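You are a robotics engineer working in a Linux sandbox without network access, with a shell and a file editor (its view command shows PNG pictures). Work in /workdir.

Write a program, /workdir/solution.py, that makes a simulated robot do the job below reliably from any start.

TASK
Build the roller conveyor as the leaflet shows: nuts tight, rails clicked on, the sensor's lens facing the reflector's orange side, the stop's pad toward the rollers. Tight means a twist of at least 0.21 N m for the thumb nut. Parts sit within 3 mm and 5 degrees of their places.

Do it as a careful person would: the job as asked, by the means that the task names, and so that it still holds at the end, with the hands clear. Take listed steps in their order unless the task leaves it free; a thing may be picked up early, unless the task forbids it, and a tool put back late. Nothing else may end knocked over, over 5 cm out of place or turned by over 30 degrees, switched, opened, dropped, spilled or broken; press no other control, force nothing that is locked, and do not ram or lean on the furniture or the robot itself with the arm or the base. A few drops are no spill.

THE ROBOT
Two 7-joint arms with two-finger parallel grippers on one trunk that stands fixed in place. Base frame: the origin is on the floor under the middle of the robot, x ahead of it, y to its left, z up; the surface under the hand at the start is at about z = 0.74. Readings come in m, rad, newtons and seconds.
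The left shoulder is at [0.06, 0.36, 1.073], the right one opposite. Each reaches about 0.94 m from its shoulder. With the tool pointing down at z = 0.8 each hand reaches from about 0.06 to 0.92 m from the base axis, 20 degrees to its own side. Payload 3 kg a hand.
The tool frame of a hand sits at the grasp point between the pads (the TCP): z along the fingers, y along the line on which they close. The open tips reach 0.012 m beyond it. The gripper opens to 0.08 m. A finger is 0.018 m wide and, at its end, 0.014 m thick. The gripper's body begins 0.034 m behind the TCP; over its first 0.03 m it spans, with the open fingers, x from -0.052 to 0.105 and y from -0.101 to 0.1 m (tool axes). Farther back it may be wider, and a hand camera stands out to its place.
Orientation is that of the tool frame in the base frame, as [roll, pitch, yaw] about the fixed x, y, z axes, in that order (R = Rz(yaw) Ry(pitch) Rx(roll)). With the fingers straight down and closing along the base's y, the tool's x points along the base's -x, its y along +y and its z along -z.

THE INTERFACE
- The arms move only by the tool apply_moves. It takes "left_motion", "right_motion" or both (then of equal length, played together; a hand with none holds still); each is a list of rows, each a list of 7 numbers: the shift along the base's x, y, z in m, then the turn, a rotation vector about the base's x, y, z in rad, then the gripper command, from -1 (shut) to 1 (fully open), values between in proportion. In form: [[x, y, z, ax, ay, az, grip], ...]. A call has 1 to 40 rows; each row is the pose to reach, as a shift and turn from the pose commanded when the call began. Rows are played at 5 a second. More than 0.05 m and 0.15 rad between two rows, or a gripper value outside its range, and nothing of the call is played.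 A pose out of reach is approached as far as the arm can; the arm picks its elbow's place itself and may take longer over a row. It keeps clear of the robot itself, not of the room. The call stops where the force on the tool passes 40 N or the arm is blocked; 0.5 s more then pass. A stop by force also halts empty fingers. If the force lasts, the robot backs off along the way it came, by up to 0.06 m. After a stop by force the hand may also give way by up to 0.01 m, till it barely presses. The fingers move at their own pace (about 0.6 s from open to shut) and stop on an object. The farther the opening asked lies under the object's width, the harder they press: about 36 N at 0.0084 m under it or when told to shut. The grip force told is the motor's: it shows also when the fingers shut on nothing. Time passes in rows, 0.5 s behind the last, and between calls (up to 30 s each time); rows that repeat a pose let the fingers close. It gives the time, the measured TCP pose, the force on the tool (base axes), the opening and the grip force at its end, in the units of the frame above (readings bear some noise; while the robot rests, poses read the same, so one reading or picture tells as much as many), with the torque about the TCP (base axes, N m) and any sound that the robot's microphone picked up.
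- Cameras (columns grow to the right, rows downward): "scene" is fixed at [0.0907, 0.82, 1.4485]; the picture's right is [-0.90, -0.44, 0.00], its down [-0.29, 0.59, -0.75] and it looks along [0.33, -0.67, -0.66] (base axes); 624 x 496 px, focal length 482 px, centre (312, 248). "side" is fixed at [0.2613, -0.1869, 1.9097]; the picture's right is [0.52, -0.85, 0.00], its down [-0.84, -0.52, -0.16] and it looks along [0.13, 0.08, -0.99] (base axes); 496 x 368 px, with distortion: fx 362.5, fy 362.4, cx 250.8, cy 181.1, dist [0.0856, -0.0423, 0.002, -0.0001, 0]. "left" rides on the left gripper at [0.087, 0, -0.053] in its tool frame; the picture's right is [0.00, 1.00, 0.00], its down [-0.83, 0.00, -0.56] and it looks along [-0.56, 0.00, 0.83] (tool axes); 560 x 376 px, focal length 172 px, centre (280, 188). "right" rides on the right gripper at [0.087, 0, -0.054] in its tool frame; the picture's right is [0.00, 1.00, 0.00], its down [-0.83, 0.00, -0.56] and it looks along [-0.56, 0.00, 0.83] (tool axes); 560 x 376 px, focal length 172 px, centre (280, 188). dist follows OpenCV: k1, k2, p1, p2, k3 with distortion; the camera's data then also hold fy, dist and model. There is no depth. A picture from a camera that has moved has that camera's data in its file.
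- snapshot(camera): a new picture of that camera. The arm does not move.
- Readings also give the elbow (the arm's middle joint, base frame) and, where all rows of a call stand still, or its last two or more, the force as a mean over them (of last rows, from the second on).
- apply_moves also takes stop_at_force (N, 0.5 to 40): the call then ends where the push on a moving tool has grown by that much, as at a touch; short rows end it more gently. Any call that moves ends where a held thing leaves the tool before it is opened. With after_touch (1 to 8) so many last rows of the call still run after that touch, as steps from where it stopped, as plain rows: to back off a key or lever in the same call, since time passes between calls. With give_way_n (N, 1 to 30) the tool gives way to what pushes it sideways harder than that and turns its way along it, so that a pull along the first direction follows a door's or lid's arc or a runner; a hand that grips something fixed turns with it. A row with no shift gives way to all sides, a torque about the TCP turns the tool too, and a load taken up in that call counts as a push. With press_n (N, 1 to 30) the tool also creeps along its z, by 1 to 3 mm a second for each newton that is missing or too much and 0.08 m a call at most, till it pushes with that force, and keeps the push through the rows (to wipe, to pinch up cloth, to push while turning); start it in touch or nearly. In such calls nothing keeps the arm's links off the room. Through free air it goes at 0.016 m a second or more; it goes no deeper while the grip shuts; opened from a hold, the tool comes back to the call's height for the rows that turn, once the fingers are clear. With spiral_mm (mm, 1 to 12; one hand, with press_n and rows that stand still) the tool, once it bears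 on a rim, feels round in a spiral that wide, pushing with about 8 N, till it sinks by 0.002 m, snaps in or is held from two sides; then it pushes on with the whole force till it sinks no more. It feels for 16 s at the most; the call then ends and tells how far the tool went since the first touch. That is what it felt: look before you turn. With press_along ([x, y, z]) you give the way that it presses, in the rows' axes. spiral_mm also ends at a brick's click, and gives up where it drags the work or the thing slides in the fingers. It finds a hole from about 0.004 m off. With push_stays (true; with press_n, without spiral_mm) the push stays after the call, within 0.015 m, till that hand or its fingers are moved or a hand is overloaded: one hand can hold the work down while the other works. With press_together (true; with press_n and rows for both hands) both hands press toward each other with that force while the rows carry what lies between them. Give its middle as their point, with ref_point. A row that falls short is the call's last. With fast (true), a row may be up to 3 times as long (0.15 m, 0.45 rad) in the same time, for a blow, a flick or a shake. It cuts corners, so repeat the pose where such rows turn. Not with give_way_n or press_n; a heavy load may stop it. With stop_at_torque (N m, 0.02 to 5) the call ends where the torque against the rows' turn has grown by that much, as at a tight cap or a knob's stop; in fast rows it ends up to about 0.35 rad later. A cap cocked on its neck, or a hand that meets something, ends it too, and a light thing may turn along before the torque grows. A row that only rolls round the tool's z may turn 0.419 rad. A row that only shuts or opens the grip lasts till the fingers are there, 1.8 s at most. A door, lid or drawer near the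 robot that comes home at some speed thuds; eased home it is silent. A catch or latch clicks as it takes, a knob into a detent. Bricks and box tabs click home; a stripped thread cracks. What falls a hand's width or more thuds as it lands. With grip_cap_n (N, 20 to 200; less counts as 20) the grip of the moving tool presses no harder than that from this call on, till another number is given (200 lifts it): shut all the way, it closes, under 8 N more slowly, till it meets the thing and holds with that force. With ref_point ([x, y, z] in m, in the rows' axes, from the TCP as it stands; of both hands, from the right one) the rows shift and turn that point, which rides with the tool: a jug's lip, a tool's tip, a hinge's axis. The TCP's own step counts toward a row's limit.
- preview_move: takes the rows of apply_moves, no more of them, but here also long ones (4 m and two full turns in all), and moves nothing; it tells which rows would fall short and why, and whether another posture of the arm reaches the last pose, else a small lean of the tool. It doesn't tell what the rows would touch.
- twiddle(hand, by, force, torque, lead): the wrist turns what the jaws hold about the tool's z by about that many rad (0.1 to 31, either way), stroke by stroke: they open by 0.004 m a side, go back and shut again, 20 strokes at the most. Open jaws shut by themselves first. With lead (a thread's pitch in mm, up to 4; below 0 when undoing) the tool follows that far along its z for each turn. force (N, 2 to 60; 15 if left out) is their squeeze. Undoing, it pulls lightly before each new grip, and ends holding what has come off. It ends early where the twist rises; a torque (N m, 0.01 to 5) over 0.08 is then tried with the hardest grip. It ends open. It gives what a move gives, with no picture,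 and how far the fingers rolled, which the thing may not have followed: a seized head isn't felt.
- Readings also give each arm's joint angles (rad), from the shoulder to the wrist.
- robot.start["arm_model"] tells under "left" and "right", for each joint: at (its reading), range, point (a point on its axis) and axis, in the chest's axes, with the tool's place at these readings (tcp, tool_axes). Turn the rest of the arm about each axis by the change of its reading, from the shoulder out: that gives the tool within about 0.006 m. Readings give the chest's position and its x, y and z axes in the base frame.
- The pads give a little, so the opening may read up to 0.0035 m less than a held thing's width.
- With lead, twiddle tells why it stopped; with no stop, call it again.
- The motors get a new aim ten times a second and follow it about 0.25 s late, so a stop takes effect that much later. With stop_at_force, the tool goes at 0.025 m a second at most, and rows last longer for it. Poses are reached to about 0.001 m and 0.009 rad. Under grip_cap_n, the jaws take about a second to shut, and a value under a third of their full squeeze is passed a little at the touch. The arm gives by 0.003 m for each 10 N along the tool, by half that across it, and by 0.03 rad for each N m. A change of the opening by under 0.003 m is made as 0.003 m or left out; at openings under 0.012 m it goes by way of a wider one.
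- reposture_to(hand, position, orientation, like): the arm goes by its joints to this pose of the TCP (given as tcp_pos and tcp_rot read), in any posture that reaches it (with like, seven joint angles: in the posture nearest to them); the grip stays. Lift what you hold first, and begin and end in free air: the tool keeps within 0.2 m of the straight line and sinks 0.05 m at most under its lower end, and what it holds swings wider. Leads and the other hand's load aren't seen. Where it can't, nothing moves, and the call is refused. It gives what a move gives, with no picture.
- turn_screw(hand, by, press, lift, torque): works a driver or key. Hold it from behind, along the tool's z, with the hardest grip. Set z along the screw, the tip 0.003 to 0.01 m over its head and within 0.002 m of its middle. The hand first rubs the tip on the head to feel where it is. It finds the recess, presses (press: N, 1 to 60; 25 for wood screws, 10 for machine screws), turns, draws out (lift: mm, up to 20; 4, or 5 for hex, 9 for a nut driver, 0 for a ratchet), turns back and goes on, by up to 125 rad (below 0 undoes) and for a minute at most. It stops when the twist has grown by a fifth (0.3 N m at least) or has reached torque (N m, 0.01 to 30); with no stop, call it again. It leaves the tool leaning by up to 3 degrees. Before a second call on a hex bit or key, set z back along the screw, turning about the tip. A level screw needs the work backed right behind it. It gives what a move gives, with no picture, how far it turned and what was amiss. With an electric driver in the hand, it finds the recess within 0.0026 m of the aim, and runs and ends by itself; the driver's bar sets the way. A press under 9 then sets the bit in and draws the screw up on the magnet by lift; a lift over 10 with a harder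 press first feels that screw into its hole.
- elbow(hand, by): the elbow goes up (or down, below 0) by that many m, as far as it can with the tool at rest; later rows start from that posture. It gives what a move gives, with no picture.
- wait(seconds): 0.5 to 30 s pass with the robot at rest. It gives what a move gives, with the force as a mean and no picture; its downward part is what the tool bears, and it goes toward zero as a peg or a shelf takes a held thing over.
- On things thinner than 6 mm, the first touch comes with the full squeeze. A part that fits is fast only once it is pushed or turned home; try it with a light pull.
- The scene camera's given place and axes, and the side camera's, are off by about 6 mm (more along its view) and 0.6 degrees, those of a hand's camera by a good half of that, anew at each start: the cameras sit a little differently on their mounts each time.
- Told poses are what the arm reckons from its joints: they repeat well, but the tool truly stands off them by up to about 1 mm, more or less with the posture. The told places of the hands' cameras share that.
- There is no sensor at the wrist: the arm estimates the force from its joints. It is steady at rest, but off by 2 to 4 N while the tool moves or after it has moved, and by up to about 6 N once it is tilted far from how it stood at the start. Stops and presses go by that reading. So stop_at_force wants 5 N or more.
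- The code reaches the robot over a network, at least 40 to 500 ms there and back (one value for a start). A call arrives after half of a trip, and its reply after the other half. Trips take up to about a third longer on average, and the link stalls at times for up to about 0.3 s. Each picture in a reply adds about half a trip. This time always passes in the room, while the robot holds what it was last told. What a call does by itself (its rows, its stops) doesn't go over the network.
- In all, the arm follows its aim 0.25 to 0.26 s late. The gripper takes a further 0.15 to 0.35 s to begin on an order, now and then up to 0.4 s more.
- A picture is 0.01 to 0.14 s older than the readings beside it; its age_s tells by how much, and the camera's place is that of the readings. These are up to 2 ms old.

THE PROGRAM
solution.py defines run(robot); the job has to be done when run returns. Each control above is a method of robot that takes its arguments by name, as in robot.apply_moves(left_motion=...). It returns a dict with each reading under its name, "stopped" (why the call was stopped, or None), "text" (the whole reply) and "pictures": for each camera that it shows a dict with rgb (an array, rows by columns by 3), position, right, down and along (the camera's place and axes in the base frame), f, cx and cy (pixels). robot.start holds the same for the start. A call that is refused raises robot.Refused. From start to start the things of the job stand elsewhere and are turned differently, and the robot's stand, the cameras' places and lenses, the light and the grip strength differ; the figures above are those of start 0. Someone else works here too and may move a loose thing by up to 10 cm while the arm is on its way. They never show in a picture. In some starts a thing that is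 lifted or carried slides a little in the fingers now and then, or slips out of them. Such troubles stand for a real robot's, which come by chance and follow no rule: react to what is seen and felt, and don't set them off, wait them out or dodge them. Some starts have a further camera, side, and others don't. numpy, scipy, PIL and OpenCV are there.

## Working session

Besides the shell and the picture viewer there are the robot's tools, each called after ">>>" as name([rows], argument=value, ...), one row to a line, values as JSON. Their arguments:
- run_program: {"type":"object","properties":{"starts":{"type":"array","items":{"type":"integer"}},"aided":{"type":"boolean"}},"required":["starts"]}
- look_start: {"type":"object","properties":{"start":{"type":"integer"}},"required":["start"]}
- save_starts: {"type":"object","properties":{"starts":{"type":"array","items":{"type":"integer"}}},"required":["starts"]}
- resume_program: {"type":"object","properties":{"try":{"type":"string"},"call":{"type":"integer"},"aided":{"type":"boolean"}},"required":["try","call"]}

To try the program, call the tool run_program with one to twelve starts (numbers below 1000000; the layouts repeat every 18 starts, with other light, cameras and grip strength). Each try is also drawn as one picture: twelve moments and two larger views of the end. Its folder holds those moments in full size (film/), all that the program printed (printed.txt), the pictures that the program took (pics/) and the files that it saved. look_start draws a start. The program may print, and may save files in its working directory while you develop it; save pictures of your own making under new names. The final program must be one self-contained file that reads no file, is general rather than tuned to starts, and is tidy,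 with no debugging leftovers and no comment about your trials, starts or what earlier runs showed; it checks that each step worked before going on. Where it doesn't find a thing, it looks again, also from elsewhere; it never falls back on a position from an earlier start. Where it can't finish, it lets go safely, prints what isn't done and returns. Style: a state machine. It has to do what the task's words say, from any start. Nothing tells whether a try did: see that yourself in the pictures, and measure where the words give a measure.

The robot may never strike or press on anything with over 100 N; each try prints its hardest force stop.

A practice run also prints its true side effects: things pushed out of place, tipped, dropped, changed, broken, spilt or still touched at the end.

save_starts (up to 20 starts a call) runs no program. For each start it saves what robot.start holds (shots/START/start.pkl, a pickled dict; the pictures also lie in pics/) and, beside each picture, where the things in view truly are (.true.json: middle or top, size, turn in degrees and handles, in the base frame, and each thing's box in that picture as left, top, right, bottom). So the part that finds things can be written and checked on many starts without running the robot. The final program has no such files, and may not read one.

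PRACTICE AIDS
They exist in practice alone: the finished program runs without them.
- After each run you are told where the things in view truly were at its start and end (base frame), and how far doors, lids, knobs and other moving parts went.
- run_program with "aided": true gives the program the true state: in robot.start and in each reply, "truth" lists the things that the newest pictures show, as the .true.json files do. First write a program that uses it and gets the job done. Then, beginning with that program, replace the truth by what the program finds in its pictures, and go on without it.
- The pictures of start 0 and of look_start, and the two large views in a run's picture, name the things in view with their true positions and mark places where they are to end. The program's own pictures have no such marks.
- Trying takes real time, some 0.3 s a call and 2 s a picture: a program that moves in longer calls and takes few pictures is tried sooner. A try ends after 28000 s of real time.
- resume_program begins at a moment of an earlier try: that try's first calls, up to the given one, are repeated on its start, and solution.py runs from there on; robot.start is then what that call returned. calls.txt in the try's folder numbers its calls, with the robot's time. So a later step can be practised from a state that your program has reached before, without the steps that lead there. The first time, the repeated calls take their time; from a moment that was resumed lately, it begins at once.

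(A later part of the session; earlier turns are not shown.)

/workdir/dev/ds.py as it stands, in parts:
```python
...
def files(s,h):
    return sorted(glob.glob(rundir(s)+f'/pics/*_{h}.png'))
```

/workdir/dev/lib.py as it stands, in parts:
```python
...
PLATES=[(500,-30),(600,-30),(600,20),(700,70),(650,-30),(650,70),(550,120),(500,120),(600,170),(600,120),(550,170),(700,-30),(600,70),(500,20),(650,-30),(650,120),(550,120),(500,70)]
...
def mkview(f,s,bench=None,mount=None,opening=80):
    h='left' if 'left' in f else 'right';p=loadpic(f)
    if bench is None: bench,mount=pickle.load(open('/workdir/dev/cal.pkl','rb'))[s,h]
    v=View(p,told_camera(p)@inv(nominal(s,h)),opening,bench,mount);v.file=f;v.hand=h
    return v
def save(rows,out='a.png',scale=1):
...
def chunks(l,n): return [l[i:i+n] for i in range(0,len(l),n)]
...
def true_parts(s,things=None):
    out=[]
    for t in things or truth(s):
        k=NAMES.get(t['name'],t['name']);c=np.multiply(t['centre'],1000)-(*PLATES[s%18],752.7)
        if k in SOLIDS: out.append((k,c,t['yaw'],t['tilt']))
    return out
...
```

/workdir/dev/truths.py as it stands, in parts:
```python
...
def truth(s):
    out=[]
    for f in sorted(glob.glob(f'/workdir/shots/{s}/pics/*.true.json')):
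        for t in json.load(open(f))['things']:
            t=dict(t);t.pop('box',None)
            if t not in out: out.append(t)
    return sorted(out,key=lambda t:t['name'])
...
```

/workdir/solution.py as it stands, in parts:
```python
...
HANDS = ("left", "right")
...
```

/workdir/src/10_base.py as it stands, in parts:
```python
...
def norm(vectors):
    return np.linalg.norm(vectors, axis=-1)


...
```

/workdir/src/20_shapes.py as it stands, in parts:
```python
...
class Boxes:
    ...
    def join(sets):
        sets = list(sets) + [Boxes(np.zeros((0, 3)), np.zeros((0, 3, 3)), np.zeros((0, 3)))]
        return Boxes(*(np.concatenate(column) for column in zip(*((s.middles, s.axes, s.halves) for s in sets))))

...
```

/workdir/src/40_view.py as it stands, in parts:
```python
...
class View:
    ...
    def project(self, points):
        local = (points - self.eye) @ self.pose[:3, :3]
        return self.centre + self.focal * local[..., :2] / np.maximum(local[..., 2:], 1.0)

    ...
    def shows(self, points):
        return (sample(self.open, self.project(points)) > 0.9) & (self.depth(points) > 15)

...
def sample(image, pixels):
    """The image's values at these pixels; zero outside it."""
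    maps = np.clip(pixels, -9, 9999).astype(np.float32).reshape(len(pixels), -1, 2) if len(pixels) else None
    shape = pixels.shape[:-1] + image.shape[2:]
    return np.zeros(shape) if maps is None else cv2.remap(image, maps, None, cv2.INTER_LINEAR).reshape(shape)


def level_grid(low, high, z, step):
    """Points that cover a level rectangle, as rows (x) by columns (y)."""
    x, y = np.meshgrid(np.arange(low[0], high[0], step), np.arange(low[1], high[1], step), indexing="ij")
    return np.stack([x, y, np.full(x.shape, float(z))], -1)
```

```bash
cd /workdir && cat src/40_view.py src/45_plate.py src/50_fit.py
```

```text
# ---------------------------------------------------------------- pictures

def told_camera(picture):
    pose = shift(*np.multiply(picture["position"], 1000))
    pose[:3, :3] = np.transpose([picture["right"], picture["down"], picture["along"]])
    return pose


class View:
    """One picture of a hand camera, placed in the bench frame."""

    def __init__(self, picture, tool, opening, bench, mount):
        self.rgb = np.asarray(picture["rgb"], np.uint8)
        self.focal = picture["f"]
        self.centre = np.array([picture["cx"], picture["cy"]]) - 0.5
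        self.told, self.told_tool, self.opening = told_camera(picture), tool, round(opening)
        self.place(bench, mount)

    def place(self, bench, mount):
        """bench: the bench frame as the arm reckons it; mount: the camera against its told pose."""
        self.pose = inv(bench) @ self.told @ mount
        self.tool = inv(bench) @ self.told_tool
        self.eye = place_of(self.pose)
        self.open = np.zeros(self.rgb.shape[:2], np.float32)
        self.open[2:-2, 2:-2] = 1
        own = Boxes.join([fingers(self.opening).grown(0.5), Block(20, 101, (-60, -33)).boxes]).moved(self.tool)
        for corners in own.corners():
            cv2.fillConvexPoly(self.open, cv2.convexHull(self.project(corners).round().astype(np.int32)), 0)
        self.open = cv2.erode(self.open, np.ones((3, 3)))

    def depth(self, points):
        return (points - self.eye) @ self.pose[:3, 2]

    def project(self, points):
        local = (points - self.eye) @ self.pose[:3, :3]
        return self.centre + self.focal * local[..., :2] / np.maximum(local[..., 2:], 1.0)

    def rays(self, pixels):
        local = (pixels - self.centre) / self.focal
        return unit(local @ self.pose[:3, :2].T + self.pose[:3, 2])

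    def on_level(self, pixels, z):
        rays = self.rays(pixels)
        return self.eye + rays * (z - self.eye[2]) / rays[..., 2:]

    def shows(self, points):
        return (sample(self.open, self.project(points)) > 0.9) & (self.depth(points) > 15)

    def grey(self):
        return self.rgb.astype(np.float32).mean(2)

    def white(self):
        """What a grey as bright as the table top looks like; it takes out exposure and colour cast."""
        spots = level_grid(*TABLE_TOP, TABLE, 8).reshape(-1, 3)
        colours = sample(self.rgb, self.project(spots[self.shows(spots) & (norm(spots - self.eye) < 450)])) + 2.0
        redness, blueness = np.log(colours[:, ::2] / colours[:, 1:2]).T
        brown = (abs(redness - 0.24) < 0.15) & (abs(blueness + 0.3) < 0.18) & (redness - blueness > 0.33)
        return np.float32((np.median(colours[brown], 0) if brown.sum() > 20 else (125, 100, 75)) * TABLE_TO_GREY)

    def colours(self):
        """For each colour of the kit, how well each pixel matches it, from 0 to 1."""
        logs = np.log((cv2.GaussianBlur(self.rgb.astype(np.float32), (0, 0), 0.7) + 2) / self.white)
        light, red, blue = logs.max(2), logs[..., 0] - logs[..., 1], logs[..., 2] - logs[..., 1]
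        tint = np.hypot(red, blue)
        return {
            "blue": ramp(blue - red, 0.3, 0.7),
            "yellow": ramp(blue, -0.6, -0.95) * ramp(red, 0.55, 0.42),
            "red": ramp(red, 0.42, 0.62) * ramp(blue, -0.65, -0.4),
            "orange": ramp(red, 0.38, 0.52) * ramp(blue, -0.4, -0.65),
            "black": ramp(light, -0.35, -0.6) * ramp(tint, 0.36, 0.2),
            "white": ramp(light, -0.55, -0.3) * ramp(tint, 0.26, 0.16),
            "table": ramp(np.hypot(red - 0.22, blue + 0.26), 0.2, 0.1),
            "metal": ramp(tint, 0.7, 0.5) * ramp(light, -0.9, -0.5),
        }

    def slopes(self):
        """The picture's slopes to the right and downward, in brightness and in two stressed tints."""
        mix = np.float32([[1 / 3, 1 / 3, 1 / 3], [1.5, -1.5, 0], [0.75, 0.75, -1.5]])
        image = cv2.GaussianBlur(cv2.transform(self.rgb / self.white, mix), (0, 0), 0.6)
        return [cv2.Sobel(image, cv2.CV_32F, 1 - k, k) / 8 for k in (0, 1)]

    def sharpness(self, pixels, across):
        """How clearly the picture changes at these pixels in the given direction alone."""
        right, down = (sample(slope, pixels) for slope in self.slopes)
        x, y = across[..., :1], across[..., 1:]
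        return np.maximum(norm(right * x + down * y) - 1.3 * norm(right * y - down * x), 0)


def ramp(values, none, full):
    return np.clip((values - none) / (full - none), 0, 1)


def sample(image, pixels):
    """The image's values at these pixels; zero outside it."""
    maps = np.clip(pixels, -9, 9999).astype(np.float32).reshape(len(pixels), -1, 2) if len(pixels) else None
    shape = pixels.shape[:-1] + image.shape[2:]
    return np.zeros(shape) if maps is None else cv2.remap(image, maps, None, cv2.INTER_LINEAR).reshape(shape)


def level_grid(low, high, z, step):
    """Points that cover a level rectangle, as rows (x) by columns (y)."""
    x, y = np.meshgrid(np.arange(low[0], high[0], step), np.arange(low[1], high[1], step), indexing="ij")
    return np.stack([x, y, np.full(x.shape, float(z))], -1)


# ---------------------------------------------------------------- the plate's hole grid

def dark_dots(view, grid, farthest):
    """The middles of small dark spots on a plane that is given as a grid of points 1 mm apart."""
    image = cv2.GaussianBlur(sample(view.grey, view.project(grid)), (0, 0), 0.7)
    filled = cv2.morphologyEx(image, cv2.MORPH_CLOSE, cv2.getStructuringElement(cv2.MORPH_ELLIPSE, (9, 9)))
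    depth = cv2.GaussianBlur((filled - image) / (filled + 8), (0, 0), 1.4)
    usable = cv2.erode(np.uint8(view.shows(grid) & (norm(grid - view.eye) < farthest)), np.ones((11, 11)),
                       borderValue=0)
    i, j = np.nonzero((depth == ndimage.maximum_filter(depth, 9)) & (depth > 0.05) & (usable > 0))
    points = grid[i, j]
    for di, dj in ((1, 0), (0, 1)):
        before, after = depth[i - di, j - dj], depth[i + di, j + dj]
        part = 0.5 * (before - after) / (before + after - 2 * depth[i, j] - 1e-9)
        points = points + part[:, None] * (grid[di, dj] - grid[0, 0])
    return points


def grid_members(points):
    """The points that have neighbours one pitch away at right angles, and four times the grid's angle."""
    pairs = cKDTree(points).query_pairs(PITCH * 1.13, output_type="ndarray")
    pairs = pairs[norm(points[pairs[:, 0]] - points[pairs[:, 1]]) > PITCH * 0.88]
    steps = points[pairs[:, 0]] - points[pairs[:, 1]]
    votes = np.zeros(len(points), complex)
    for ends in pairs.T:
        np.add.at(votes, ends, np.exp(4j * np.arctan2(steps[:, 1], steps[:, 0])))
    return points[abs(votes) > 2.5], votes[abs(votes) > 2.5]


def locate_plate(views):
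    """The plate's rough pose, as the place of its size that holds the most grid holes; or None."""
    grid = level_grid((200, -550), (1000, 550), 0, 1.0)
    found = [grid_members(dark_dots(view, grid, 480)) for view in views]
    points, votes = (np.concatenate(column) for column in zip(*found))
    if len(points) < 80:
        return None
    likely = np.linspace(-np.pi, np.pi, 180)
    yaw = likely[np.exp(20 * np.cos(np.angle(votes) - likely[:, None])).sum(1).argmax()] / 4
    points = points[np.cos(np.angle(votes) - 4 * yaw) > 0.95]
    frame = flat(*np.median(points, 0), yaw)
    grid = apply(frame, level_grid((-400, -500), (400, 500), 0, 1.0))
    tally = sum(view.shows(grid) & (norm(grid - view.eye) < 480) for view in views) * -0.25 / PITCH ** 2
    local = apply(inv(frame), points)
    tally += np.histogram2d(local[:, 0], local[:, 1], tally.shape, ((-400, 400), (-500, 500)))[0]
    size = np.int32(PLATE_HOLES[::-1] * PITCH)
    merit = 2 * cv2.boxFilter(tally, -1, size, normalize=False) - cv2.boxFilter(tally, -1, size + 50, normalize=False)
    return flat(*grid[np.unravel_index(merit.argmax(), merit.shape)], yaw) if merit.max() > 30 else None


def number_holes(view):
    """Pixels of the plate's holes and their places on the grid, right up to whole pitches; or None."""
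    points = dark_dots(view, level_grid((-150, -235), (150, 235), 0, 1.0), 330)
    members = grid_members(points)[0][:, :2]
    if len(members) < 40:
        return None
    phases = np.exp(2j * np.pi * members / PITCH)
    agreement = ((norm(members[:, None] - members) < 40) @ phases * phases.conj()).real.sum(1)
    seed = members[(agreement - norm(members) / 20).argmax()]
    mapping = np.array([[1, 0, -seed[0]], [0, 1, -seed[1]], [0, 0, PITCH]])
    for radius, slack in ((30, 0.25), (50, 0.12), (80, 0.12), (130, 0.1), (200, 0.1), (500, 0.08), (500, 0.07)):
        places = cv2.perspectiveTransform(points[None, :, :2], mapping)[0]
        good = (norm(points[:, :2] - seed) < radius) & (norm(places - places.round()) < slack)
        mapping = cv2.findHomography(points[good, :2], places[good].round())[0] if good.sum() > 8 else None
        if mapping is None:
            return None
    return view.project(points[good]), np.c_[places[good].round() * PITCH, np.zeros(good.sum())]


def calibrate(views, bench):
    """The bench frame and the camera's mount that fit the holes in all these views; or None."""
    found = [(view, *holes) for view in views if (holes := number_holes(view)) and len(holes[0]) > 50]
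    if len(found) < 4:
        return None
    # Each view tells where its camera stands up to whole pitches; one mount offset suits them all.
    offsets = np.array(list(itertools.product(np.arange(-14, 14.1, 0.7), np.arange(-14, 14.1, 0.7), range(-22, 23))))
    shifts = []
    for view, pixels, places in found:
        lens = np.array([[view.focal, 0, view.centre[0]], [0, view.focal, view.centre[1]], [0, 0, 1]])
        _, spin, place = cv2.solvePnP(places, pixels, lens, None)
        eye = place_of(inv(shift(*place.ravel()) @ turn(spin)))
        shifts.append(apply(view.pose, offsets) - eye)
    shifts = np.array(shifts)
    phases = np.exp(2j * np.pi * shifts[..., :2] / PITCH).mean(0)
    best = (abs(phases).sum(1) - shifts[..., 2].var(0) / 12 - (norm(offsets) / 80) ** 2).argmax()
    origin = np.angle(phases[best]) / (2 * np.pi) * PITCH
    for (_, _, places), moved in zip(found, shifts[:, best]):
        places[:, :2] += np.round((moved[:2] - origin) / PITCH) * PITCH
    # The plate's middle is where its outline takes in the most holes and the fewest places without one.
    holes = np.concatenate([places for _, _, places in found])
    lattice = level_grid((-16 * PITCH, -22 * PITCH), (16 * PITCH, 22 * PITCH), 0, PITCH).reshape(-1, 3)
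    watched = sum(view.shows(lattice) & (norm(lattice - view.eye) < 280) for view, _, _ in found)
    middles = (np.array(list(itertools.product(range(-5, 6), repeat=2))) + (PLATE_HOLES - 1) % 2 / 2) * PITCH
    inside = (abs(np.r_[holes, lattice][:, :2] - middles[:, None]) < PLATE_HOLES * PITCH / 2).all(2)
    merit = inside @ np.r_[np.ones(len(holes)), -0.3 * watched]
    if np.diff(np.sort(merit))[-1] < 4:
        return None
    middle = np.r_[middles[merit.argmax()], 0]

    def misfit(values):
        errors = [values[9:11] * 2000]
        for view, pixels, places in found:
            camera = inv(bench @ nudged(np.eye(4), values[6:])) @ view.told @ nudged(np.eye(4), values[:6])
            local = apply(inv(camera), places - middle)
            errors.append((view.centre + view.focal * local[:, :2] / local[:, 2:] - pixels).ravel())
        return np.concatenate(errors)

    first = np.r_[offsets[best], 0, 0, 0, origin + middle[:2], shifts[:, best, 2].mean(), 0, 0, 0]
    fitted = least_squares(misfit, first, loss="soft_l1", f_scale=0.3, x_scale="jac")
    if np.median(abs(fitted.fun)) > 0.5:
        return None
    return bench @ nudged(np.eye(4), fitted.x[6:]), nudged(np.eye(4), fitted.x[:6])


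# ---------------------------------------------------------------- fitting a shape to pictures

class Outline:
    """The points on a shape's edges that one view shows, and what the picture holds across them."""

    def __init__(self, solids, pose, view, others):
        eye = apply(inv(pose), view.eye)
        edges = [solid.edges(eye) for solid in solids]
        colour = np.repeat([solid.colour for solid in solids], [len(rows) for rows in edges])
        point, along, one, two = np.concatenate(edges).transpose(1, 0, 2)
        facing = np.array([((eye - point) * face).sum(1) > 0 for face in (one, two)])
        placed, outward, own = apply(pose, point), one + two, boxes_of(solids)
        keep = np.flatnonzero(facing.any(0) & view.shows(placed))
        for face, other in ((one, two), (two, one)):
            probe = point[keep] + 0.3 * face[keep] - 0.1 * other[keep]
            keep = keep[~(abs((probe - own.middles[:, None]) @ own.axes) < own.halves[:, None]).all(2).any(0)]
        keep = keep[~own.hide(point[keep] + 0.2 * outward[keep], eye) & ~others.hide(placed[keep], view.eye)]
        self.view, self.points, self.colour = view, placed[keep], colour[keep]
        self.pixels = view.project(self.points)
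        along, outward = (view.project(self.points + 0.1 * way[keep] @ pose[:3, :3].T) - self.pixels
                          for way in (along, outward))
        self.across = unit(along[:, ::-1] * (1, -1))
        self.across *= np.where((self.across * outward).sum(1) < 0, -1, 1)[:, None]
        self.bounding = ~facing.all(0)[keep]
        self.weight = np.where(self.bounding, 1, 0.4) * np.minimum(10 * norm(along), 1.5)
        self.scale = view.focal / view.depth(self.points)

    def evidence(self, offsets):
        """Edge strength at these offsets (pixels) across the outline, and its worth given the colour inside."""
        across = self.across[:, None]
        pixels = self.pixels[:, None] + offsets[..., None] * across
        strength = self.view.sharpness(pixels, across)
        worth = strength / (strength + 0.015)
        for name in set(self.colour) - {"metal"}:
            mine = (self.colour == name) & self.bounding
            inside, outside = (sample(self.view.colours[name], (pixels + k * across)[mine]) for k in (-2, 2.5))
            worth[mine] *= (0.05 + 0.95 * inside) * (1 - 0.5 * outside)
        return strength, worth

    def matches(self, reach):
        """For each point, the offsets of the picture's edges within reach (mm) and their worth."""
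        count = int(min(reach * self.scale.max(), 24)) + 3
        offsets = np.arange(-count, count + 1.0)
        strength, worth = self.evidence(offsets)
        before, here, after = strength[:, :-2], strength[:, 1:-1], strength[:, 2:]
        peak = (here > before) & (here >= after)
        exact = offsets[1:-1] + np.where(peak, 0.5 * (before - after) / (before + after - 2 * here - 1e-9), 0)
        return exact, worth[:, 1:-1] * peak * here / (ndimage.maximum_filter1d(here, 7) + 1e-9)

    def leverage(self, origin):
        """How far each point moves across the outline for each unit of a nudge."""
        moves = [np.broadcast_to(way, self.points.shape) for way in np.eye(3)]
        moves += [np.cross(way, self.points - origin) for way in np.eye(3)]
        return np.transpose([((self.view.project(self.points + 1e-4 * move) - self.pixels) * self.across).sum(1) * 1e4
                             for move in moves])


def outlines(solids, pose, views, others):
    return [line for view in views if len((line := Outline(solids, pose, view, others)).points) > 4]


def fit(solids, pose, views, others, leeway, reaches=(5, 2, 1), axes=np.eye(3)):
    """The pose near the given one whose edges lie best on those of the views.

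    leeway: how far it may plausibly be off along and about the axes (mm, degrees).
    """
    first = pose
    restraint = np.kron(np.eye(2), axes.T) / (np.array(leeway) * (1, 1, 1, DEG, DEG, DEG))[:, None]
    restraint = restraint.T @ restraint
    for reach in reaches:
        lines = [(line, line.leverage(place_of(pose)), *line.matches(2 * reach))
                 for line in outlines(solids, pose, views, others)]
        step = np.zeros(6)
        for blur in reach * np.array([1, 0.8, 0.6, 0.5, 0.4]):
            normal, pull = restraint.copy(), -restraint @ gap_between(first, pose)
            for line, leverage, offsets, worth in lines:
                width = np.maximum(blur * line.scale, 0.6)
                trust = worth ** 2 * np.exp(-0.5 * ((offsets - (leverage @ step)[:, None]) / width[:, None]) ** 2)
                total = trust.sum(1) + 1e-9
                weighted = leverage.T * line.weight * total / (total + 0.1) / (2 * width ** 2)
                normal += weighted @ leverage
                pull += weighted @ ((trust * offsets).sum(1) / total)
            step = np.linalg.solve(normal, pull)
        pose = nudged(pose, step)
    return pose


def edge_support(solids, pose, views, others):
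    """The share of the shape's visible edges that the views bear out, and how much of them is visible."""
    lines = outlines(solids, pose, views, others)
    total = sum(line.weight.sum() for line in lines)
    borne = 0.0
    for line in lines:
        offsets, worth = line.matches(1)
        slack = np.maximum(0.7 * line.scale, 0.8)[:, None]
        borne += line.weight @ (worth * np.exp(-0.5 * (offsets / slack) ** 2)).max(1)
    return borne / (total + 2), total


def colour_support(solids, pose, views, others):
    """For each colour of the shape that is in sight: the share of its pixels that have that colour."""
    own = boxes_of(solids).moved(pose)
    colour = np.repeat([solid.colour for solid in solids], [len(solid.boxes.halves) for solid in solids])
    points = own.grown(-0.4 * own.halves).corners().reshape(-1, 3)
    points = np.r_[points, own.middles, (points + np.roll(points, 1, 0)) / 2]
    found = {}
    for view in views:
        entries = own.entries(view.eye, points - view.eye)
        hit = np.isfinite(entries.min(0))
        surface = view.eye + (points - view.eye)[hit] * entries.min(0)[hit, None]
        seen = view.shows(surface) & ~others.hide(surface, view.eye)
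        names = colour[entries.argmin(0)][hit][seen]
        for name in set(names):
            found.setdefault(name, []).extend(sample(view.colours[name], view.project(surface[seen][names == name])))
    return {name: np.mean(values) for name, values in found.items() if len(values) > 3}
```

```bash
cd /workdir && cat dev/lib.py dev/ds.py dev/ex3.py dev/t_cal.py dev/t_col.py dev/t1.py; cat solution.py | tail -60; ls runs runs/006_start0 runs/006_start0/pics | head -120
```

```text
import glob,os,sys,json,pickle,time
from PIL import Image
for _f in sorted(glob.glob('/workdir/src/*.py')):
    exec(compile(open(_f).read(),_f,'exec'),globals())
from ds import *
from truths import truth
np.set_printoptions(precision=2,suppress=True,linewidth=200)
PLATES=[(500,-30),(600,-30),(600,20),(700,70),(650,-30),(650,70),(550,120),(500,120),(600,170),(600,120),(550,170),(700,-30),(600,70),(500,20),(650,-30),(650,120),(550,120),(500,70)]
def loadpic(path):
    p=json.load(open(path.replace('.png','.json')));p['rgb']=np.array(Image.open(path).convert('RGB'));return p
def nominal(s,h):
    d=pickle.load(open(f'/workdir/shots/{s}/start.pkl','rb'))
    T=shift(*np.multiply(d[h+'_tcp_pos'],1000));T[:3,:3]=Rotation.from_euler('xyz',d[h+'_tcp_rot']).as_matrix()
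    return inv(T)@told_camera(d['pictures'][h])
def mkview(f,s,bench=None,mount=None,opening=80):
    h='left' if 'left' in f else 'right';p=loadpic(f)
    if bench is None: bench,mount=pickle.load(open('/workdir/dev/cal.pkl','rb'))[s,h]
    v=View(p,told_camera(p)@inv(nominal(s,h)),opening,bench,mount);v.file=f;v.hand=h
    return v
def save(rows,out='a.png',scale=1):
    rows=[[np.uint8(np.clip(i if i.ndim==3 else np.dstack([i]*3),0,255)) for i in r] for r in rows]
    W=max(sum(i.shape[1]+4 for i in r) for r in rows);H=sum(max(i.shape[0] for i in r)+4 for r in rows)
    M=np.zeros((H,W,3),np.uint8);y=0
    for r in rows:
        x=0
        for i in r: M[y:y+i.shape[0],x:x+i.shape[1]]=i;x+=i.shape[1]+4
        y+=max(i.shape[0] for i in r)+4
    if scale!=1: M=cv2.resize(M,None,fx=scale,fy=scale,interpolation=cv2.INTER_AREA if scale<1 else cv2.INTER_CUBIC)
    Image.fromarray(M).save('/workdir/v/'+out)
def chunks(l,n): return [l[i:i+n] for i in range(0,len(l),n)]
def runview(run,n,s=0,opening=80):
    return mkview(glob.glob(f'/workdir/runs/{run}_start{s}/pics/{n:03d}_*.png')[0],s,opening=opening)
def overlay(v,items,zoom=3,crop=None,margin=15,size=None):
    pts=[Outline(so,po,v,NONE).pixels for so,po in items]
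    if crop is None:
        a=pts[0] if len(pts[0]) else np.array([[0,0],[560,376]]);crop=(*np.maximum(a.min(0)-margin,0).astype(int),*np.minimum(a.max(0)+margin,(560,376)).astype(int))
    l,t,r,b=crop
    if size: zoom=size/max(r-l,b-t)
    im=cv2.resize(v.rgb[t:b,l:r],None,fx=zoom,fy=zoom,interpolation=cv2.INTER_CUBIC)
    for k,a in enumerate(pts):
        for u in ((a-(l,t)+.5)*zoom-.5): cv2.circle(im,tuple(int(round(x)) for x in u),1,[(0,255,0),(255,0,255),(0,255,255),(255,255,0)][k%4],-1)
    return im
def plane(v,o,a,b,ar,br,res=.3,tick=10,gain=1):
    o,a,b=map(np.array,(o,a,b))
    A,B=np.meshgrid(np.arange(*ar,res),np.arange(*br,res))
    im=cv2.remap(v.rgb,v.project(o+A[...,None]*a+B[...,None]*b).astype(np.float32),None,cv2.INTER_CUBIC)
    im=np.uint8(255*(im/255.)**(1/gain))
    xs=range(int(np.ceil(ar[0]/tick))*tick,int(ar[1]),tick);ys=range(int(np.ceil(br[0]/tick))*tick,int(br[1]),tick)
    for x in xs:
        u=int((x-ar[0])/res);cv2.putText(im,str(x),(u-10,9),0,.28,(0,255,255))
        for y in ys: cv2.circle(im,(u,int((y-br[0])/res)),1,(0,255,0),-1)
    for y in ys: cv2.putText(im,str(y),(0,int((y-br[0])/res)+3),0,.28,(0,255,255))
    return im
NAMES={'side frame':'frame','thumb nut':'nut','guide rail':'rail','light sensor':'sensor','end stop':'stop'}
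def true_parts(s,things=None):
    out=[]
    for t in things or truth(s):
        k=NAMES.get(t['name'],t['name']);c=np.multiply(t['centre'],1000)-(*PLATES[s%18],752.7)
        if k in SOLIDS: out.append((k,c,t['yaw'],t['tilt']))
    return out
def allviews(s,skip=1): return [mkview(f,s) for h in HANDS for f in files(s,h)[skip:]]
NONE=Boxes.join([])
import glob,os
def rundir(s):
    return '/workdir/runs/'+('006_start0' if s==0 else f'007_start{s}' if s<10 else f'008_start{s}')
def files(s,h):
    return sorted(glob.glob(rundir(s)+f'/pics/*_{h}.png'))

import re
np.set_printoptions(precision=2,suppress=True,linewidth=200)
class Arm:
    def __init__(self, robot, readings, hand, bench):
        self.robot, self.readings, self.hand = robot, readings, hand
        self.side = 1 if hand == "left" else -1
        self.bench = shift(*bench)
        self.shoulder=np.array([60,360*self.side,1073.])-bench
        self.aim = self.pose
        self.opening = 80 if readings[hand+'_finger_force']<5 else 0
    @property
    def pose(self):
        pose = shift(*1000*np.array(self.readings[self.hand+"_tcp_pos"]))
        pose[:3, :3] = Rotation.from_euler("xyz", self.readings[self.hand+"_tcp_rot"]).as_matrix()
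        return inv(self.bench)@pose
    def coordinates(self, pose):
        upright = pose @ DOWN
        out = pose[:3, 3] - self.shoulder
        middle = np.arctan2(out[1], out[0]) - self.side * np.pi / 4
        yaw = middle + wrap(yaw_of(upright) - middle)
        return np.r_[pose[:3, 3], turn_of(upright @ turn(-yaw * EZ))[:2], yaw]
    def path(self, start, goal, step):
        a, b = self.coordinates(start), self.coordinates(goal)
        count = int(max(1, np.ceil(norm((b - a)[:3]) / step), np.ceil(norm((b - a)[3:]) / 0.125)))
        steps = [a + (b - a) * k / count for k in range(1, count + 1)]
        return [shift(*s[:3]) @ turn([s[3], s[4], 0]) @ turn(s[5] * EZ) @ DOWN for s in steps]
    def rows(self,part):
        return [[*map(float, gap_between(self.aim, pose)*(.001,.001,.001,1,1,1)), self.opening / 40 - 1] for pose in part]
    def take(self,r):
        self.readings.update(r)
        ex=[l for l in r['text'].split('\n') if not re.match(r'(clock|left_|right_|chest|left joints|right joints)',l)]
        if ex: print('   TEXT',ex)
    def play(self, poses, **options):
        while poses:
            part, poses = poses[:20], poses[20:]
            r=self.robot.apply_moves(**{self.hand + "_motion": self.rows(part)}, **options)
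            self.take(r)
            self.aim = part[-1]
            if r['stopped']:
                print('STOPPED',r['stopped']);self.aim=self.pose;break
        return r
    def go(self,goal,step=40,hold=0,**o):
        p=self.path(self.aim,goal,step)
        return self.play(p+p[-1:]*hold,**o)
    def grip(self,w,**o):
        self.opening=w;self.play([self.aim],**o)
    def snap(self):
        r=self.robot.snapshot(camera=self.hand);self.readings.update(r);return r
    def say(s,tag='',goal=None):
        L=s.readings;h=s.hand
        e=gap_between(s.aim if goal is None else goal,s.pose)*(1,1,1,1000,1000,1000)
        print(tag,'t=%.1f'%L['clock'],s.pose[:3,3],'err',e.round(1),'F',L[h+'_ft_force'],'T',L[h+'_wrist_torque'],'w',L[h+'_grip_width'],'g',L[h+'_finger_force'])
    def near(s,goal,a=30,b=12):
        s.go(raised(goal,a));s.say(' n0')
        s.go(raised(goal,b),8,hold=1);s.say(' n1')
        fix=gap_between(s.pose,s.aim)
        s.go(nudged(goal,fix),6,hold=1);s.say(' n2',goal)
def view(a,c,yaw=0,tilt=0):
    a.go(tool_pose(c,yaw*DEG,tilt*DEG)@shift(-87,0,53.5),hold=1);return a.snap()
def pick(a,g,w,top=130):
    a.opening=w;h=g.copy();h[2,3]=top;a.go(h);a.near(g);a.grip(0);a.say('grip',g);a.go(h,20);a.say('lift')
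def over(a,g,top=130):
    h=g.copy();h[2,3]=top;a.go(h)
def arms(robot):
    R=dict(robot.start)
    return Arm(robot,R,'left',np.array([499.86,-28.86,752.36])),Arm(robot,R,'right',np.array([500.51,-30.43,753.46]))
def W(x,y,z): return np.array([x-500,y+30,z-752.7])
def park(a): over(a,a.aim,200);a.go(tool_pose(W(350,500*a.side,1050)))
from lib import *
out={}
for s in range(18):
    t=time.time();B0=shift(z=752.7)
    r=locate_plate([mkview(files(s,h)[k],s,B0,np.eye(4)) for h in HANDS for k in ((0,1) if h=="left" else (0,))])
    print(s,'rough',r[:2,3]-PLATES[s],round(yaw_of(r)/DEG,1),end=' ')
    for h in HANDS:
        B=B0@r
        c=calibrate([mkview(f,s,B,np.eye(4)) for f in files(s,h)[1:7]],B)
        if c is None: print(h,'FAILED',end=' ');continue
        out[s,h]=c
        print('|',(c[0][:3,3]-(*PLATES[s],752.7)).round(1),(turn_of(c[0])*1000).round(0),c[1][:3,3].round(1),end=' ')
    print('%.1fs'%(time.time()-t))
pickle.dump(out,open('cal.pkl','wb'))
from lib import *
from collections import defaultdict
D=defaultdict(list)
for s in range(18):
  for h in HANDS:
    V=[mkview(f,s) for f in files(s,h)[1:]];tv=[]
    for v in V:
        g=level_grid((-250,-600),(300,600),TABLE,10).reshape(-1,3);g=g[v.shows(g)&(norm(g-v.eye)<400)]
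        c=sample(v.rgb,v.project(g)).astype(float)+2;L=np.log(c);m=(abs(L[:,0]-L[:,1]-.32)<.17)&(abs(L[:,2]-L[:,1]+.33)<.2)
        v.t=np.median(c[m],0);tv.append(v.t)
    tv=np.array(tv);L=np.log(tv)
    if h=='left':print(s,h,tv[:,1].astype(int),np.median(L[:,0]-L[:,1]).round(2),np.median(L[:,2]-L[:,1]).round(2),(L[:,0]-L[:,1]).std().round(3),(L[:,2]-L[:,1]).std().round(3))
    for v in V:
        for k,c,yaw,tilt in true_parts(s):
            if k in('sensor','reflector','stop'):
                if tilt>5: continue
                c=c+(0,0,25 if k!='stop' else 31)
            if k=='frame': continue
            P=c+np.random.uniform(-3,3,(6,3))
            if v.shows(P).all() and norm(c-v.eye)<350: D[k]+=list((sample(v.rgb,v.project(P))+2.)/v.t)
        for k,P in (('tray',level_grid((-170,-310),(100,-270),SHELF,20).reshape(-1,3)),('table',level_grid((-250,-600),(170,600),TABLE,40).reshape(-1,3))):
            P=P[v.shows(P)&(norm(P-v.eye)<350)]
            if k=='table': P=P[(abs(P[:,1])>360)|(P[:,0]>130)]
            if len(P): D[k]+=list((sample(v.rgb,v.project(P))+2.)/v.t)
for k,c in D.items():
    L=np.log(np.array(c)*(1.38,1,.72));q=(10,25,50,75,90)
    print(k,len(c),'v',np.percentile(L.max(1),q),'a',np.percentile(L[:,0]-L[:,1],q),'b',np.percentile(L[:,2]-L[:,1],q))
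from lib import *
V=[runview('004',n) for n in (58,63,65)]+[runview('011',n,opening=o) for n,o in ((114,4),(120,20),(301,27))]
rows=[]
S=SOLIDS['sensor']
p=flat(-189,-33,10,-66*DEG-np.pi/2)
best=[]
for yaw in (-156,-66,114,24):
  p=flat(-189,-33,9,yaw*DEG)@turn(99*DEG*EY)@turn(np.pi*EZ)@shift(-3.5,0,-42)
  q=fit(S,p,V,NONE,(9,9,9,20,20,20),(8,5,2,1));best.append((edge_support(S,q,V,NONE)[0],q));print(yaw,best[-1][0])
q=max(best,key=lambda b:b[0])[1];print(q,apply(q,(3.5,0,42)),colour_support(S,q,V,NONE))
rows.append([overlay(v,[(S,q)],size=320) for v in V])
S=SOLIDS['stop'];best=[]
for yaw in (88,-92):
  p=flat(-165,35,22.3,yaw*DEG)@turn(np.pi*EX)@shift(-2,0,-35)
  t=time.time();q=fit(S,p,V,NONE,(9,9,9,20,20,20));best.append((edge_support(S,q,V,NONE)[0],q));print(yaw,best[-1][0],time.time()-t,colour_support(S,q,V,NONE))
q=max(best,key=lambda b:b[0])[1];print(q,apply(q,(2,0,35)))
rows.append([overlay(v,[(S,q)],size=320) for v in V])
s=3;V=allviews(s)
for k,c,yaw,tilt in true_parts(s):
  if k in('sensor','reflector'):
    S=SOLIDS[k];W=sorted([v for v in V if v.shows(c[None]+(0,0,30))[0]],key=lambda v:norm(v.eye-c))[:6];best=[]
    for d in range(4):
        q=fit(S,flat(*c,(yaw+90*d)*DEG)@shift(-3.5*(k=='sensor'),0,-42),W,NONE,(9,9,3,2,2,20));best.append((edge_support(S,q,W,NONE)[0]+min(colour_support(S,q,W,NONE).values()),q));print(k,d,best[-1][0],colour_support(S,q,W,NONE))
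    q=max(best,key=lambda b:b[0])[1];print(c,apply(q,(3.5*(k=='sensor'),0,42)))
    rows.append([overlay(v,[(S,q)],size=320) for v in W])
save(rows)
        steps = [a + (b - a) * k / count for k in range(1, count + 1)]
        return [shift(*s[:3]) @ turn([s[3], s[4], 0]) @ turn(s[5] * EZ) @ DOWN for s in steps]
    def rows(self,part):
        return [[*map(float, gap_between(self.aim, pose)*(.001,.001,.001,1,1,1)), self.opening / 40 - 1] for pose in part]
    def take(self,r):
        self.readings.update(r)
        ex=[l for l in r['text'].split('\n') if not re.match(r'(clock|left_|right_|chest|left joints|right joints)',l)]
        if ex: print('   TEXT',ex)
    def play(self, poses, **options):
        while poses:
            part, poses = poses[:20], poses[20:]
            r=self.robot.apply_moves(**{self.hand + "_motion": self.rows(part)}, **options)
            self.take(r)
            self.aim = part[-1]
            if r['stopped']:
                print('STOPPED',r['stopped']);self.aim=self.pose;break
        return r
    def go(self,goal,step=40,hold=0,**o):
        p=self.path(self.aim,goal,step)
        return self.play(p+p[-1:]*hold,**o)
    def grip(self,w,**o):
        self.opening=w;self.play([self.aim],**o)
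    def snap(self):
        r=self.robot.snapshot(camera=self.hand);self.readings.update(r);return r
    def say(s,tag='',goal=None):
        L=s.readings;h=s.hand
        e=gap_between(s.aim if goal is None else goal,s.pose)*(1,1,1,1000,1000,1000)
        print(tag,'t=%.1f'%L['clock'],s.pose[:3,3],'err',e.round(1),'F',L[h+'_ft_force'],'T',L[h+'_wrist_torque'],'w',L[h+'_grip_width'],'g',L[h+'_finger_force'])
    def near(s,goal,a=30,b=12):
        s.go(raised(goal,a));s.say(' n0')
        s.go(raised(goal,b),8,hold=1);s.say(' n1')
        fix=gap_between(s.pose,s.aim)
        s.go(nudged(goal,fix),6,hold=1);s.say(' n2',goal)
def view(a,c,yaw=0,tilt=0):
    a.go(tool_pose(c,yaw*DEG,tilt*DEG)@shift(-87,0,53.5),hold=1);return a.snap()
def pick(a,g,w,top=130):
    a.opening=w;h=g.copy();h[2,3]=top;a.go(h);a.near(g);a.grip(0);a.say('grip',g);a.go(h,20);a.say('lift')
def over(a,g,top=130):
    h=g.copy();h[2,3]=top;a.go(h)
def arms(robot):
    R=dict(robot.start)
    return Arm(robot,R,'left',np.array([499.86,-28.86,752.36])),Arm(robot,R,'right',np.array([500.51,-30.43,753.46]))
def W(x,y,z): return np.array([x-500,y+30,z-752.7])
def park(a): over(a,a.aim,200);a.go(tool_pose(W(350,500*a.side,1050)))
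def run(robot):
    l,r=arms(robot)
    for c,yaw,tilt in (((-100,0,130),0,-20),((-90,90,130),0,-20),((60,0,170),90,25)): view(l,c,yaw,tilt)
    park(l)
    r.go(tool_pose(W(497,-399,900)))
    pick(r,tool_pose(W(497,-399,757),3*DEG),24);r.snap()
    T=tool_pose((44,1,62),90*DEG);over(r,T);r.near(raised(T,12));r.snap()
    r.go(raised(r.aim,-16),2,stop_at_force=10);r.say('down',T);r.snap()
    for k in range(14):
        rr=r.go(raised(r.aim,-1.5));r.say('push',T)
        if 'heard' in rr: print(rr['heard'])
        if rr['right_ft_force'][2]>28: break
    p=r.pose
    for k in (0,2,4): r.go(raised(p,k));r.say('pull',T)
    r.go(p);r.grip(24);over(r,T);r.snap()
    for c,yaw,tilt in (((-100,0,130),0,-20),((-90,-90,130),0,-20)): view(r,c,yaw,tilt)
runs:
002_start2
003_start0
004_start0
006_start0
007_start1
007_start2
007_start3
007_start4
007_start5
007_start6
007_start7
007_start8
007_start9
008_start10
008_start11
008_start12
008_start13
008_start14
008_start15
008_start16
008_start17
009_start0
010_start0
011_start0
012_start0
013_start0
014_start0

runs/006_start0:
calls.txt
film
film.png
pics
printed.txt
solution.py

runs/006_start0/pics:
000_left.json
000_left.png
000_right.json
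000_right.png
000_scene.json
000_scene.png
000_side.json
000_side.png
003_left.json
003_left.png
006_left.json
006_left.png
008_left.json
008_left.png
012_left.json
012_left.png
014_left.json
014_left.png
017_left.json
017_left.png
019_left.json
019_left.png
021_left.json
021_left.png
024_left.json
024_left.png
026_left.json
026_left.png
028_left.json
028_left.png
031_left.json
031_left.png
035_right.json
035_right.png
037_right.json
037_right.png
040_right.json
040_right.png
044_right.json
044_right.png
046_right.json
046_right.png
048_right.json
048_right.png
051_right.json
051_right.png
053_right.json
053_right.png
055_right.json
055_right.png
058_right.json
058_right.png
060_right.json
060_right.png
062_right.json
062_right.png
065_scene.json
065_scene.png
```

View /workdir/start0/pics/000_scene.png

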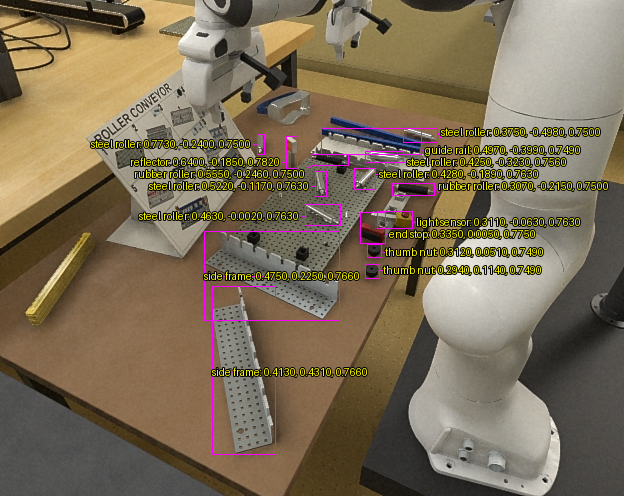

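```bash
cd /workdir && tail -40 runs/008_start10/solution.py; cd dev; cat truths.py; python3 -c "
from lib import *
for s in range(18):
    print(s,PLATES[s],' '.join('%s(%d,%d,%d|%d%s)'%(k[:2] if k not in('stop',) else 'SP',*c,y,'/%d'%t if t>3 else '') for k,c,y,t in sorted(true_parts(s),key=lambda p:p[0])))
print([ (t['name'],t.keys()) for t in truth(0)][:2])
"
```

```text
    s=(b-a)/(b+8)
    ok=ndi.binary_erosion(ok,iterations=5)
    pk=(s==ndi.maximum_filter(s,9))&(s>.03)&ok&(dep<.42)
    P=X[pk][:,:2]
    pr=cKDTree(P).query_pairs(PITCH*1.15,output_type='ndarray');d=P[pr[:,0]]-P[pr[:,1]]
    g=np.linalg.norm(d,axis=1)>PITCH*.87;pr=pr[g];e=np.exp(4j*np.arctan2(d[g,1],d[g,0]))
    acc=np.zeros(len(P),complex);np.add.at(acc,pr[:,0],e);np.add.at(acc,pr[:,1],e)
    g=np.abs(acc)>2.5
    return P[g],acc[g],ok&(dep<.42)
def rough(d):
    box=(.25,.95,-.45,.5);S=0
    for h in('left','right'):
        P,acc,ok=dots(d['pictures'][h],.7527,box)
        m=-.25*ok/12.7**2
        ij=np.round((P-(box[0],box[2]))*1000).astype(int);m[ij[:,0],ij[:,1]]+=1
        S=S+m
    B=cv2.boxFilter(S,-1,(394,229),normalize=False);B=2*B-cv2.boxFilter(S,-1,(424,289),normalize=False)
    i,j=np.unravel_index(B.argmax(),B.shape)
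    return np.array([box[0]+i/1000,box[2]+j/1000,0])
def run(robot):
    R=dict(robot.start);A={h:Arm(robot,R,h) for h in HANDS}
    P=rough(robot.start)
    A['right'].go(tool_pose([.35,-.5,1.05]))
    for h,s,ys in(('left',1,(.1,.27,.44)),('right',-1,(-.16,-.33,-.5))):
        a=A[h]
        for c,y,t in [((-.02,.03*s,.98),0,20),((-.02,.08*s,.93),-90*s,0),((.03,.04*s,.93),-160*s,0),((-.08,-.03*s,.925),45*s,0),((-.05,.03+.08*s,.95),0,-15),((.06,-.03+.03*s,.89),0,-20)]:
            view(a,P+c,y,t)
        for y in ys: view(a,P+(.05,y,.99),0,20 if P[0]<.62 else 0)
        for y in ys[::-1]: view(a,P+(-.16,y,.99),0,30)
        a.go(tool_pose([.35,.5*s,1.05]))
        print(h,R[h+'_joint angles'])
    robot.snapshot(camera='scene')
    if abs(P[0]-.5)<.02 and P[1]<0:
      rng=np.random.default_rng(0)
      for k in range(6):
        g=tool_pose([.5+.1*rng.normal(),-.1+.1*rng.normal(),.95],rng.uniform(0,2));a.go(g,hold=1)
        for i in range(4):
            e=gap_between(a.pose,g);print(k,(e*1000).round(1),end=' ')
            a.go(nudged(a.aim,e*(i>0)),hold=0)
        print()
import json,glob,sys
def truth(s):
    out=[]
    for f in sorted(glob.glob(f'/workdir/shots/{s}/pics/*.true.json')):
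        for t in json.load(open(f))['things']:
            t=dict(t);t.pop('box',None)
            if t not in out: out.append(t)
    return sorted(out,key=lambda t:t['name'])
if __name__=='__main__':
    for s in sys.argv[1:]:
        print('==',s)
        for t in truth(s):
            ex={k:v for k,v in t.items() if k not in('name','centre','size','yaw','tilt','foot_top_z')}
            print(t['name'][:7],*t['centre'],int(t['yaw']),t['tilt'],ex if ex else '',end=' | ')
        print()
0 (500, -30) fr(-25,255,13|175) fr(-87,461,13|132) nu(-206,144,-3|-12) nu(-188,81,-3|-107) ra(-3,-369,-3|3) re(140,-155,29|151) ru(-193,-185,-2|100/26) ru(55,-216,-2|96/26) se(-189,-33,10|-66/99) st(-72,-159,10|-6/4) st(-75,-293,3|-77/4) st(-37,28,10|73/4) st(-125,-468,-2|-97/94) st(22,-87,10|32/4) st(273,-210,-2|-150/116) SP(-165,35,22|-92/180)
1 (600, -30) fr(40,276,13|-172) fr(8,409,13|4) nu(-194,80,-3|-82) nu(-160,179,-3|-97) ra(56,-380,-3|-8) re(123,-149,29|-3) ru(-58,-126,10|25/4) ru(55,-149,10|-150/4) se(-133,-70,29|-135) st(-206,-279,3|-63/9) st(-66,37,10|-17/4) st(-6,-517,-2|-162/94) st(29,-11,10|121/4) st(170,-19,-2|-1/104) st(-142,-160,-2|-25/71) SP(-76,-290,28|161)
2 (600, 20) fr(-12,258,13|172) fr(-18,398,13|-17) nu(-230,275,-3|-32) nu(-176,74,-3|49) ra(-31,-391,-3|0) re(-229,-118,29|100) ru(-93,-183,10|-106/4) ru(178,-173,-2|-32/116) se(-173,-108,35|140) st(-148,-283,3|60/4) st(-188,48,-2|91/176) st(19,-516,-2|-171/116) st(-60,-85,10|-169/4) st(193,-269,-2|36/24) st(33,23,10|-148/4) SP(-223,-192,22|134)
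3 (700, 70) fr(2,262,13|-176) fr(2,413,13|-154) nu(-146,56,-3|-179) nu(-208,108,-3|30) ra(-40,-385,-3|0) re(-220,-69,29|-71) ru(-78,-142,10|-6/161) ru(-172,-534,-2|-164/26) se(-207,54,29|109) st(-137,-192,5|92/13) st(46,-44,10|-149/4) st(-25,-288,3|133/26) st(-207,-413,-2|-172/116) st(30,45,10|92/4) st(158,-158,0|-110/6) SP(-134,154,22|38)
4 (650, -30) fr(-40,273,13|-180) fr(-23,401,13|161) nu(-138,116,-3|109) nu(-146,-202,-3|164) ra(-46,-393,-3|-1) re(-123,180,29|-81) ru(-140,-288,7|0) ru(19,84,10|113/4) se(39,211,29|171) st(-225,-166,-2|-179/94) st(69,-160,10|-115/4) st(16,-41,10|-175/4) st(-84,-411,-2|-90/116) st(48,-457,-2|-85/49) st(98,-63,10|52/4) SP(-163,-100,28|-117)
5 (650, 70) fr(-5,272,13|179) fr(-22,383,13|172) nu(-139,-151,-3|101) nu(-216,164,-3|-98) ra(15,-408,-3|14) re(-132,50,29|-128) ru(38,-17,10|163/4) ru(-214,-430,-2|4/26) se(-126,145,29|-44) st(-180,-288,7|0) st(-100,-288,7|0) st(34,-574,-2|98/94) st(-45,52,10|-142/4) st(1,-309,3|108/139) st(169,-231,-2|24/116) SP(-192,-93,28|-5)
6 (550, 120) fr(-70,281,13|180) fr(-71,408,13|13) nu(-233,-91,-3|-3) nu(-131,-103,-3|24) ra(-74,-403,-3|0) re(55,-208,29|149) ru(-65,-163,10|3/4) ru(-9,-307,3|-66/4) se(-214,-348,29|160) st(-191,92,-2|0/94) st(-141,-191,-2|-130/4) st(15,86,10|169/4) st(174,-167,-2|44/49) st(-14,-31,10|62/4) st(100,-288,7|0) SP(-148,-290,28|27)
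7 (500, 120) fr(-5,261,13|-171) fr(38,459,13|-168) nu(-220,-203,-3|-78) nu(-198,185,-3|-55) ra(-31,-393,-3|179) re(-128,-191,29|-94) ru(5,-129,10|-85/4) ru(20,-288,7|0) se(-186,77,29|41) st(16,-85,10|92/4) st(-25,-214,-2|-87/49) st(-220,-375,-2|169/94) st(164,-316,-2|-1/176) st(-18,-516,-2|36/49) st(100,51,10|-116/4) SP(-181,-102,28|-27)
8 (600, 170) fr(49,270,13|-174) fr(-9,406,13|174) nu(-187,160,-3|-31) nu(-208,44,-3|138) ra(-232,-341,-3|94) re(-148,-197,29|-115) ru(-140,-288,7|0) ru(96,-312,3|-112/4) se(-215,252,29|97) st(-129,-386,-2|89/94) st(-55,-210,-2|89/64) st(5,-92,10|121/4) st(159,-3,-2|-162/49) st(172,-161,-2|-158/49) st(4,-535,-2|126/49) SP(-175,-132,28|-90)
9 (600, 120) fr(-29,272,13|-180) fr(24,378,13|-172) nu(-133,84,-3|96) nu(-214,-133,-3|119) ra(-50,-390,-3|5) re(-58,-208,29|-38) ru(-126,-166,-2|2/104) ru(172,-353,-2|-28/26) se(-129,-72,29|-159) st(-180,-288,7|0) st(-30,-7,10|-91/4) st(178,-15,-2|178/41) st(-49,-268,3|-96/161) st(18,-541,-2|-174/116) st(167,-185,-2|-173/116) SP(-201,125,22|113)
10 (550, 170) fr(-55,276,13|4) fr(-40,363,13|-180) nu(-19,481,-3|-83) nu(-190,84,-3|13) ra(20,-380,-3|4) re(-129,170,29|107) ru(88,-171,10|-99/4) ru(34,-449,-2|-100/26) se(-95,-206,29|-105) st(-241,-2,-2|-17/94) st(-103,-271,3|-115/94) st(-94,-418,-2|-87/116) st(-28,-111,10|169/4) st(60,-288,7|0) st(98,-80,10|48/4) SP(-134,-45,22|-26)
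11 (700, -30) fr(-26,264,13|-178) fr(-51,411,13|-174) nu(-213,143,-3|-132) nu(-211,62,-3|-141) ra(40,-383,-3|177) re(-232,-100,29|-172) ru(-82,-133,10|125/4) ru(33,-90,10|95/4) se(-154,148,29|-125) st(-199,-298,3|65/4) st(-100,-288,7|0) st(-66,-223,-2|90/161) st(26,-27,10|80/4) st(178,-187,-2|-154/116) st(107,-302,3|65/71) SP(-178,-171,22|22)
12 (600, 70) fr(-31,257,13|2) fr(0,348,13|-178) nu(-49,457,-3|-146) nu(-186,118,-3|-140) ra(-62,-373,-3|-178) re(-127,97,29|-157) ru(-188,-292,5|-9/11) ru(-172,-477,-2|4/26) se(-175,-153,35|28) st(-220,-66,-2|-172/94) st(-60,-87,10|167/4) st(-29,-475,-2|121/116) st(35,-57,10|113/4) st(-81,-208,-2|90/49) st(34,-151,10|-103/4) SP(-35,-301,28|139)
13 (500, 20) fr(55,256,13|-175) fr(-55,456,13|-166) nu(-173,70,-3|-176) nu(-192,126,-3|22) ra(34,-520,-3|-177) re(-229,-288,29|-29) ru(-191,-194,-2|67/26) ru(168,-148,-2|142/26) se(-216,311,29|-149) st(8,-299,3|-122/4) st(-100,-288,7|0) st(5,-18,10|-175/4) st(152,-44,-2|42/94) st(-22,-158,10|162/4) st(182,-342,-2|159/116) SP(-174,-49,28|91)
14 (650, -30) fr(80,281,13|-167) fr(-3,436,13|-7) nu(-191,185,-3|158) nu(-129,142,-3|36) ra(179,-355,-3|-92) re(-212,-199,29|-137) ru(-133,-413,-2|91/19) ru(85,-563,-2|-126/26) se(-233,-290,29|-105) st(-29,-104,10|-109/4) st(-82,-210,-2|91/26) st(188,-52,-2|170/94) st(74,-163,10|87/4) st(-4,19,10|44/4) st(139,-358,-2|-20/49) SP(-131,-100,22|58)
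15 (650, 120) fr(23,240,13|4) fr(-92,382,13|157) nu(-130,44,-3|114) nu(-200,64,-3|-146) ra(-71,-398,-3|1) re(132,-64,29|122) ru(113,-176,10|85/4) ru(20,-288,7|0) se(-221,238,29|147) st(-189,-203,-2|85/94) st(-100,-288,7|0) st(205,-313,-2|179/116) st(38,-45,10|-115/4) st(-60,-128,10|-69/4) st(-66,-526,-2|112/49) SP(-176,-104,28|132)
16 (550, 120) fr(-40,273,13|-180) fr(-67,415,13|-4) nu(-129,195,-3|-136) nu(-129,99,-3|-160) ra(-76,-510,-3|177) re(-3,209,29|-22) ru(-117,-68,9|104/5) ru(166,-165,-2|-175/109) se(-129,-162,29|-145) st(26,-96,10|109/4) st(253,-253,-2|-13/94) st(-144,-271,3|-66/116) st(11,47,10|-90/4) st(27,-216,-2|-77/4) st(120,-11,8|94/19) SP(-32,-291,28|24)
17 (500, 70) fr(-7,247,13|6) fr(-12,379,13|-175) nu(-233,-34,-3|137) nu(-129,104,-3|-2) ra(-38,-395,-3|1) re(-158,-173,29|42) ru(-140,-288,7|0) ru(23,-280,3|-123/116) se(-201,254,29|55) st(-234,-386,-2|6/94) st(-100,-288,7|0) st(193,-127,-2|-43/139) st(37,-161,10|57/4) st(-98,-68,10|164/4) st(-6,40,10|19/4) SP(-235,-160,22|-176)
[('end stop', dict_keys(['name', 'centre', 'size', 'yaw', 'tilt', 'foot_top_z'])), ('guide rail', dict_keys(['name', 'centre', 'size', 'yaw', 'tilt', 'foot_top_z']))]
```

```bash
cd /workdir/dev && cat > t_ortho.py <<'EOF'
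from lib import *
def ortho(V,z,step=1.25):
    g=level_grid((-280,-630),(330,600),z,step)
    acc=np.zeros(g.shape);w=np.zeros(g.shape[:2])
    for v in V:
        d=norm(g-v.eye);k=v.shows(g)*((v.eye[2]-z)/d)**14
        acc+=sample(v.rgb,v.project(g))/v.white*150*k[...,None];w+=k
    return (acc/(w[...,None]+1e-30))[::-1,::-1]
if __name__=='__main__':
    ims=[]
    for s in map(int,sys.argv[1:]):
        V=[mkview(f,s) for h in HANDS for k,f in enumerate(files(s,h)) if k in(1,7,8,9,10,11,12)]
        ims.append(ortho(V,0))
    save(chunks(ims,2))
EOF
python3 t_ortho.py 8 14 3 2 12 16
```

```text
(no output)
```

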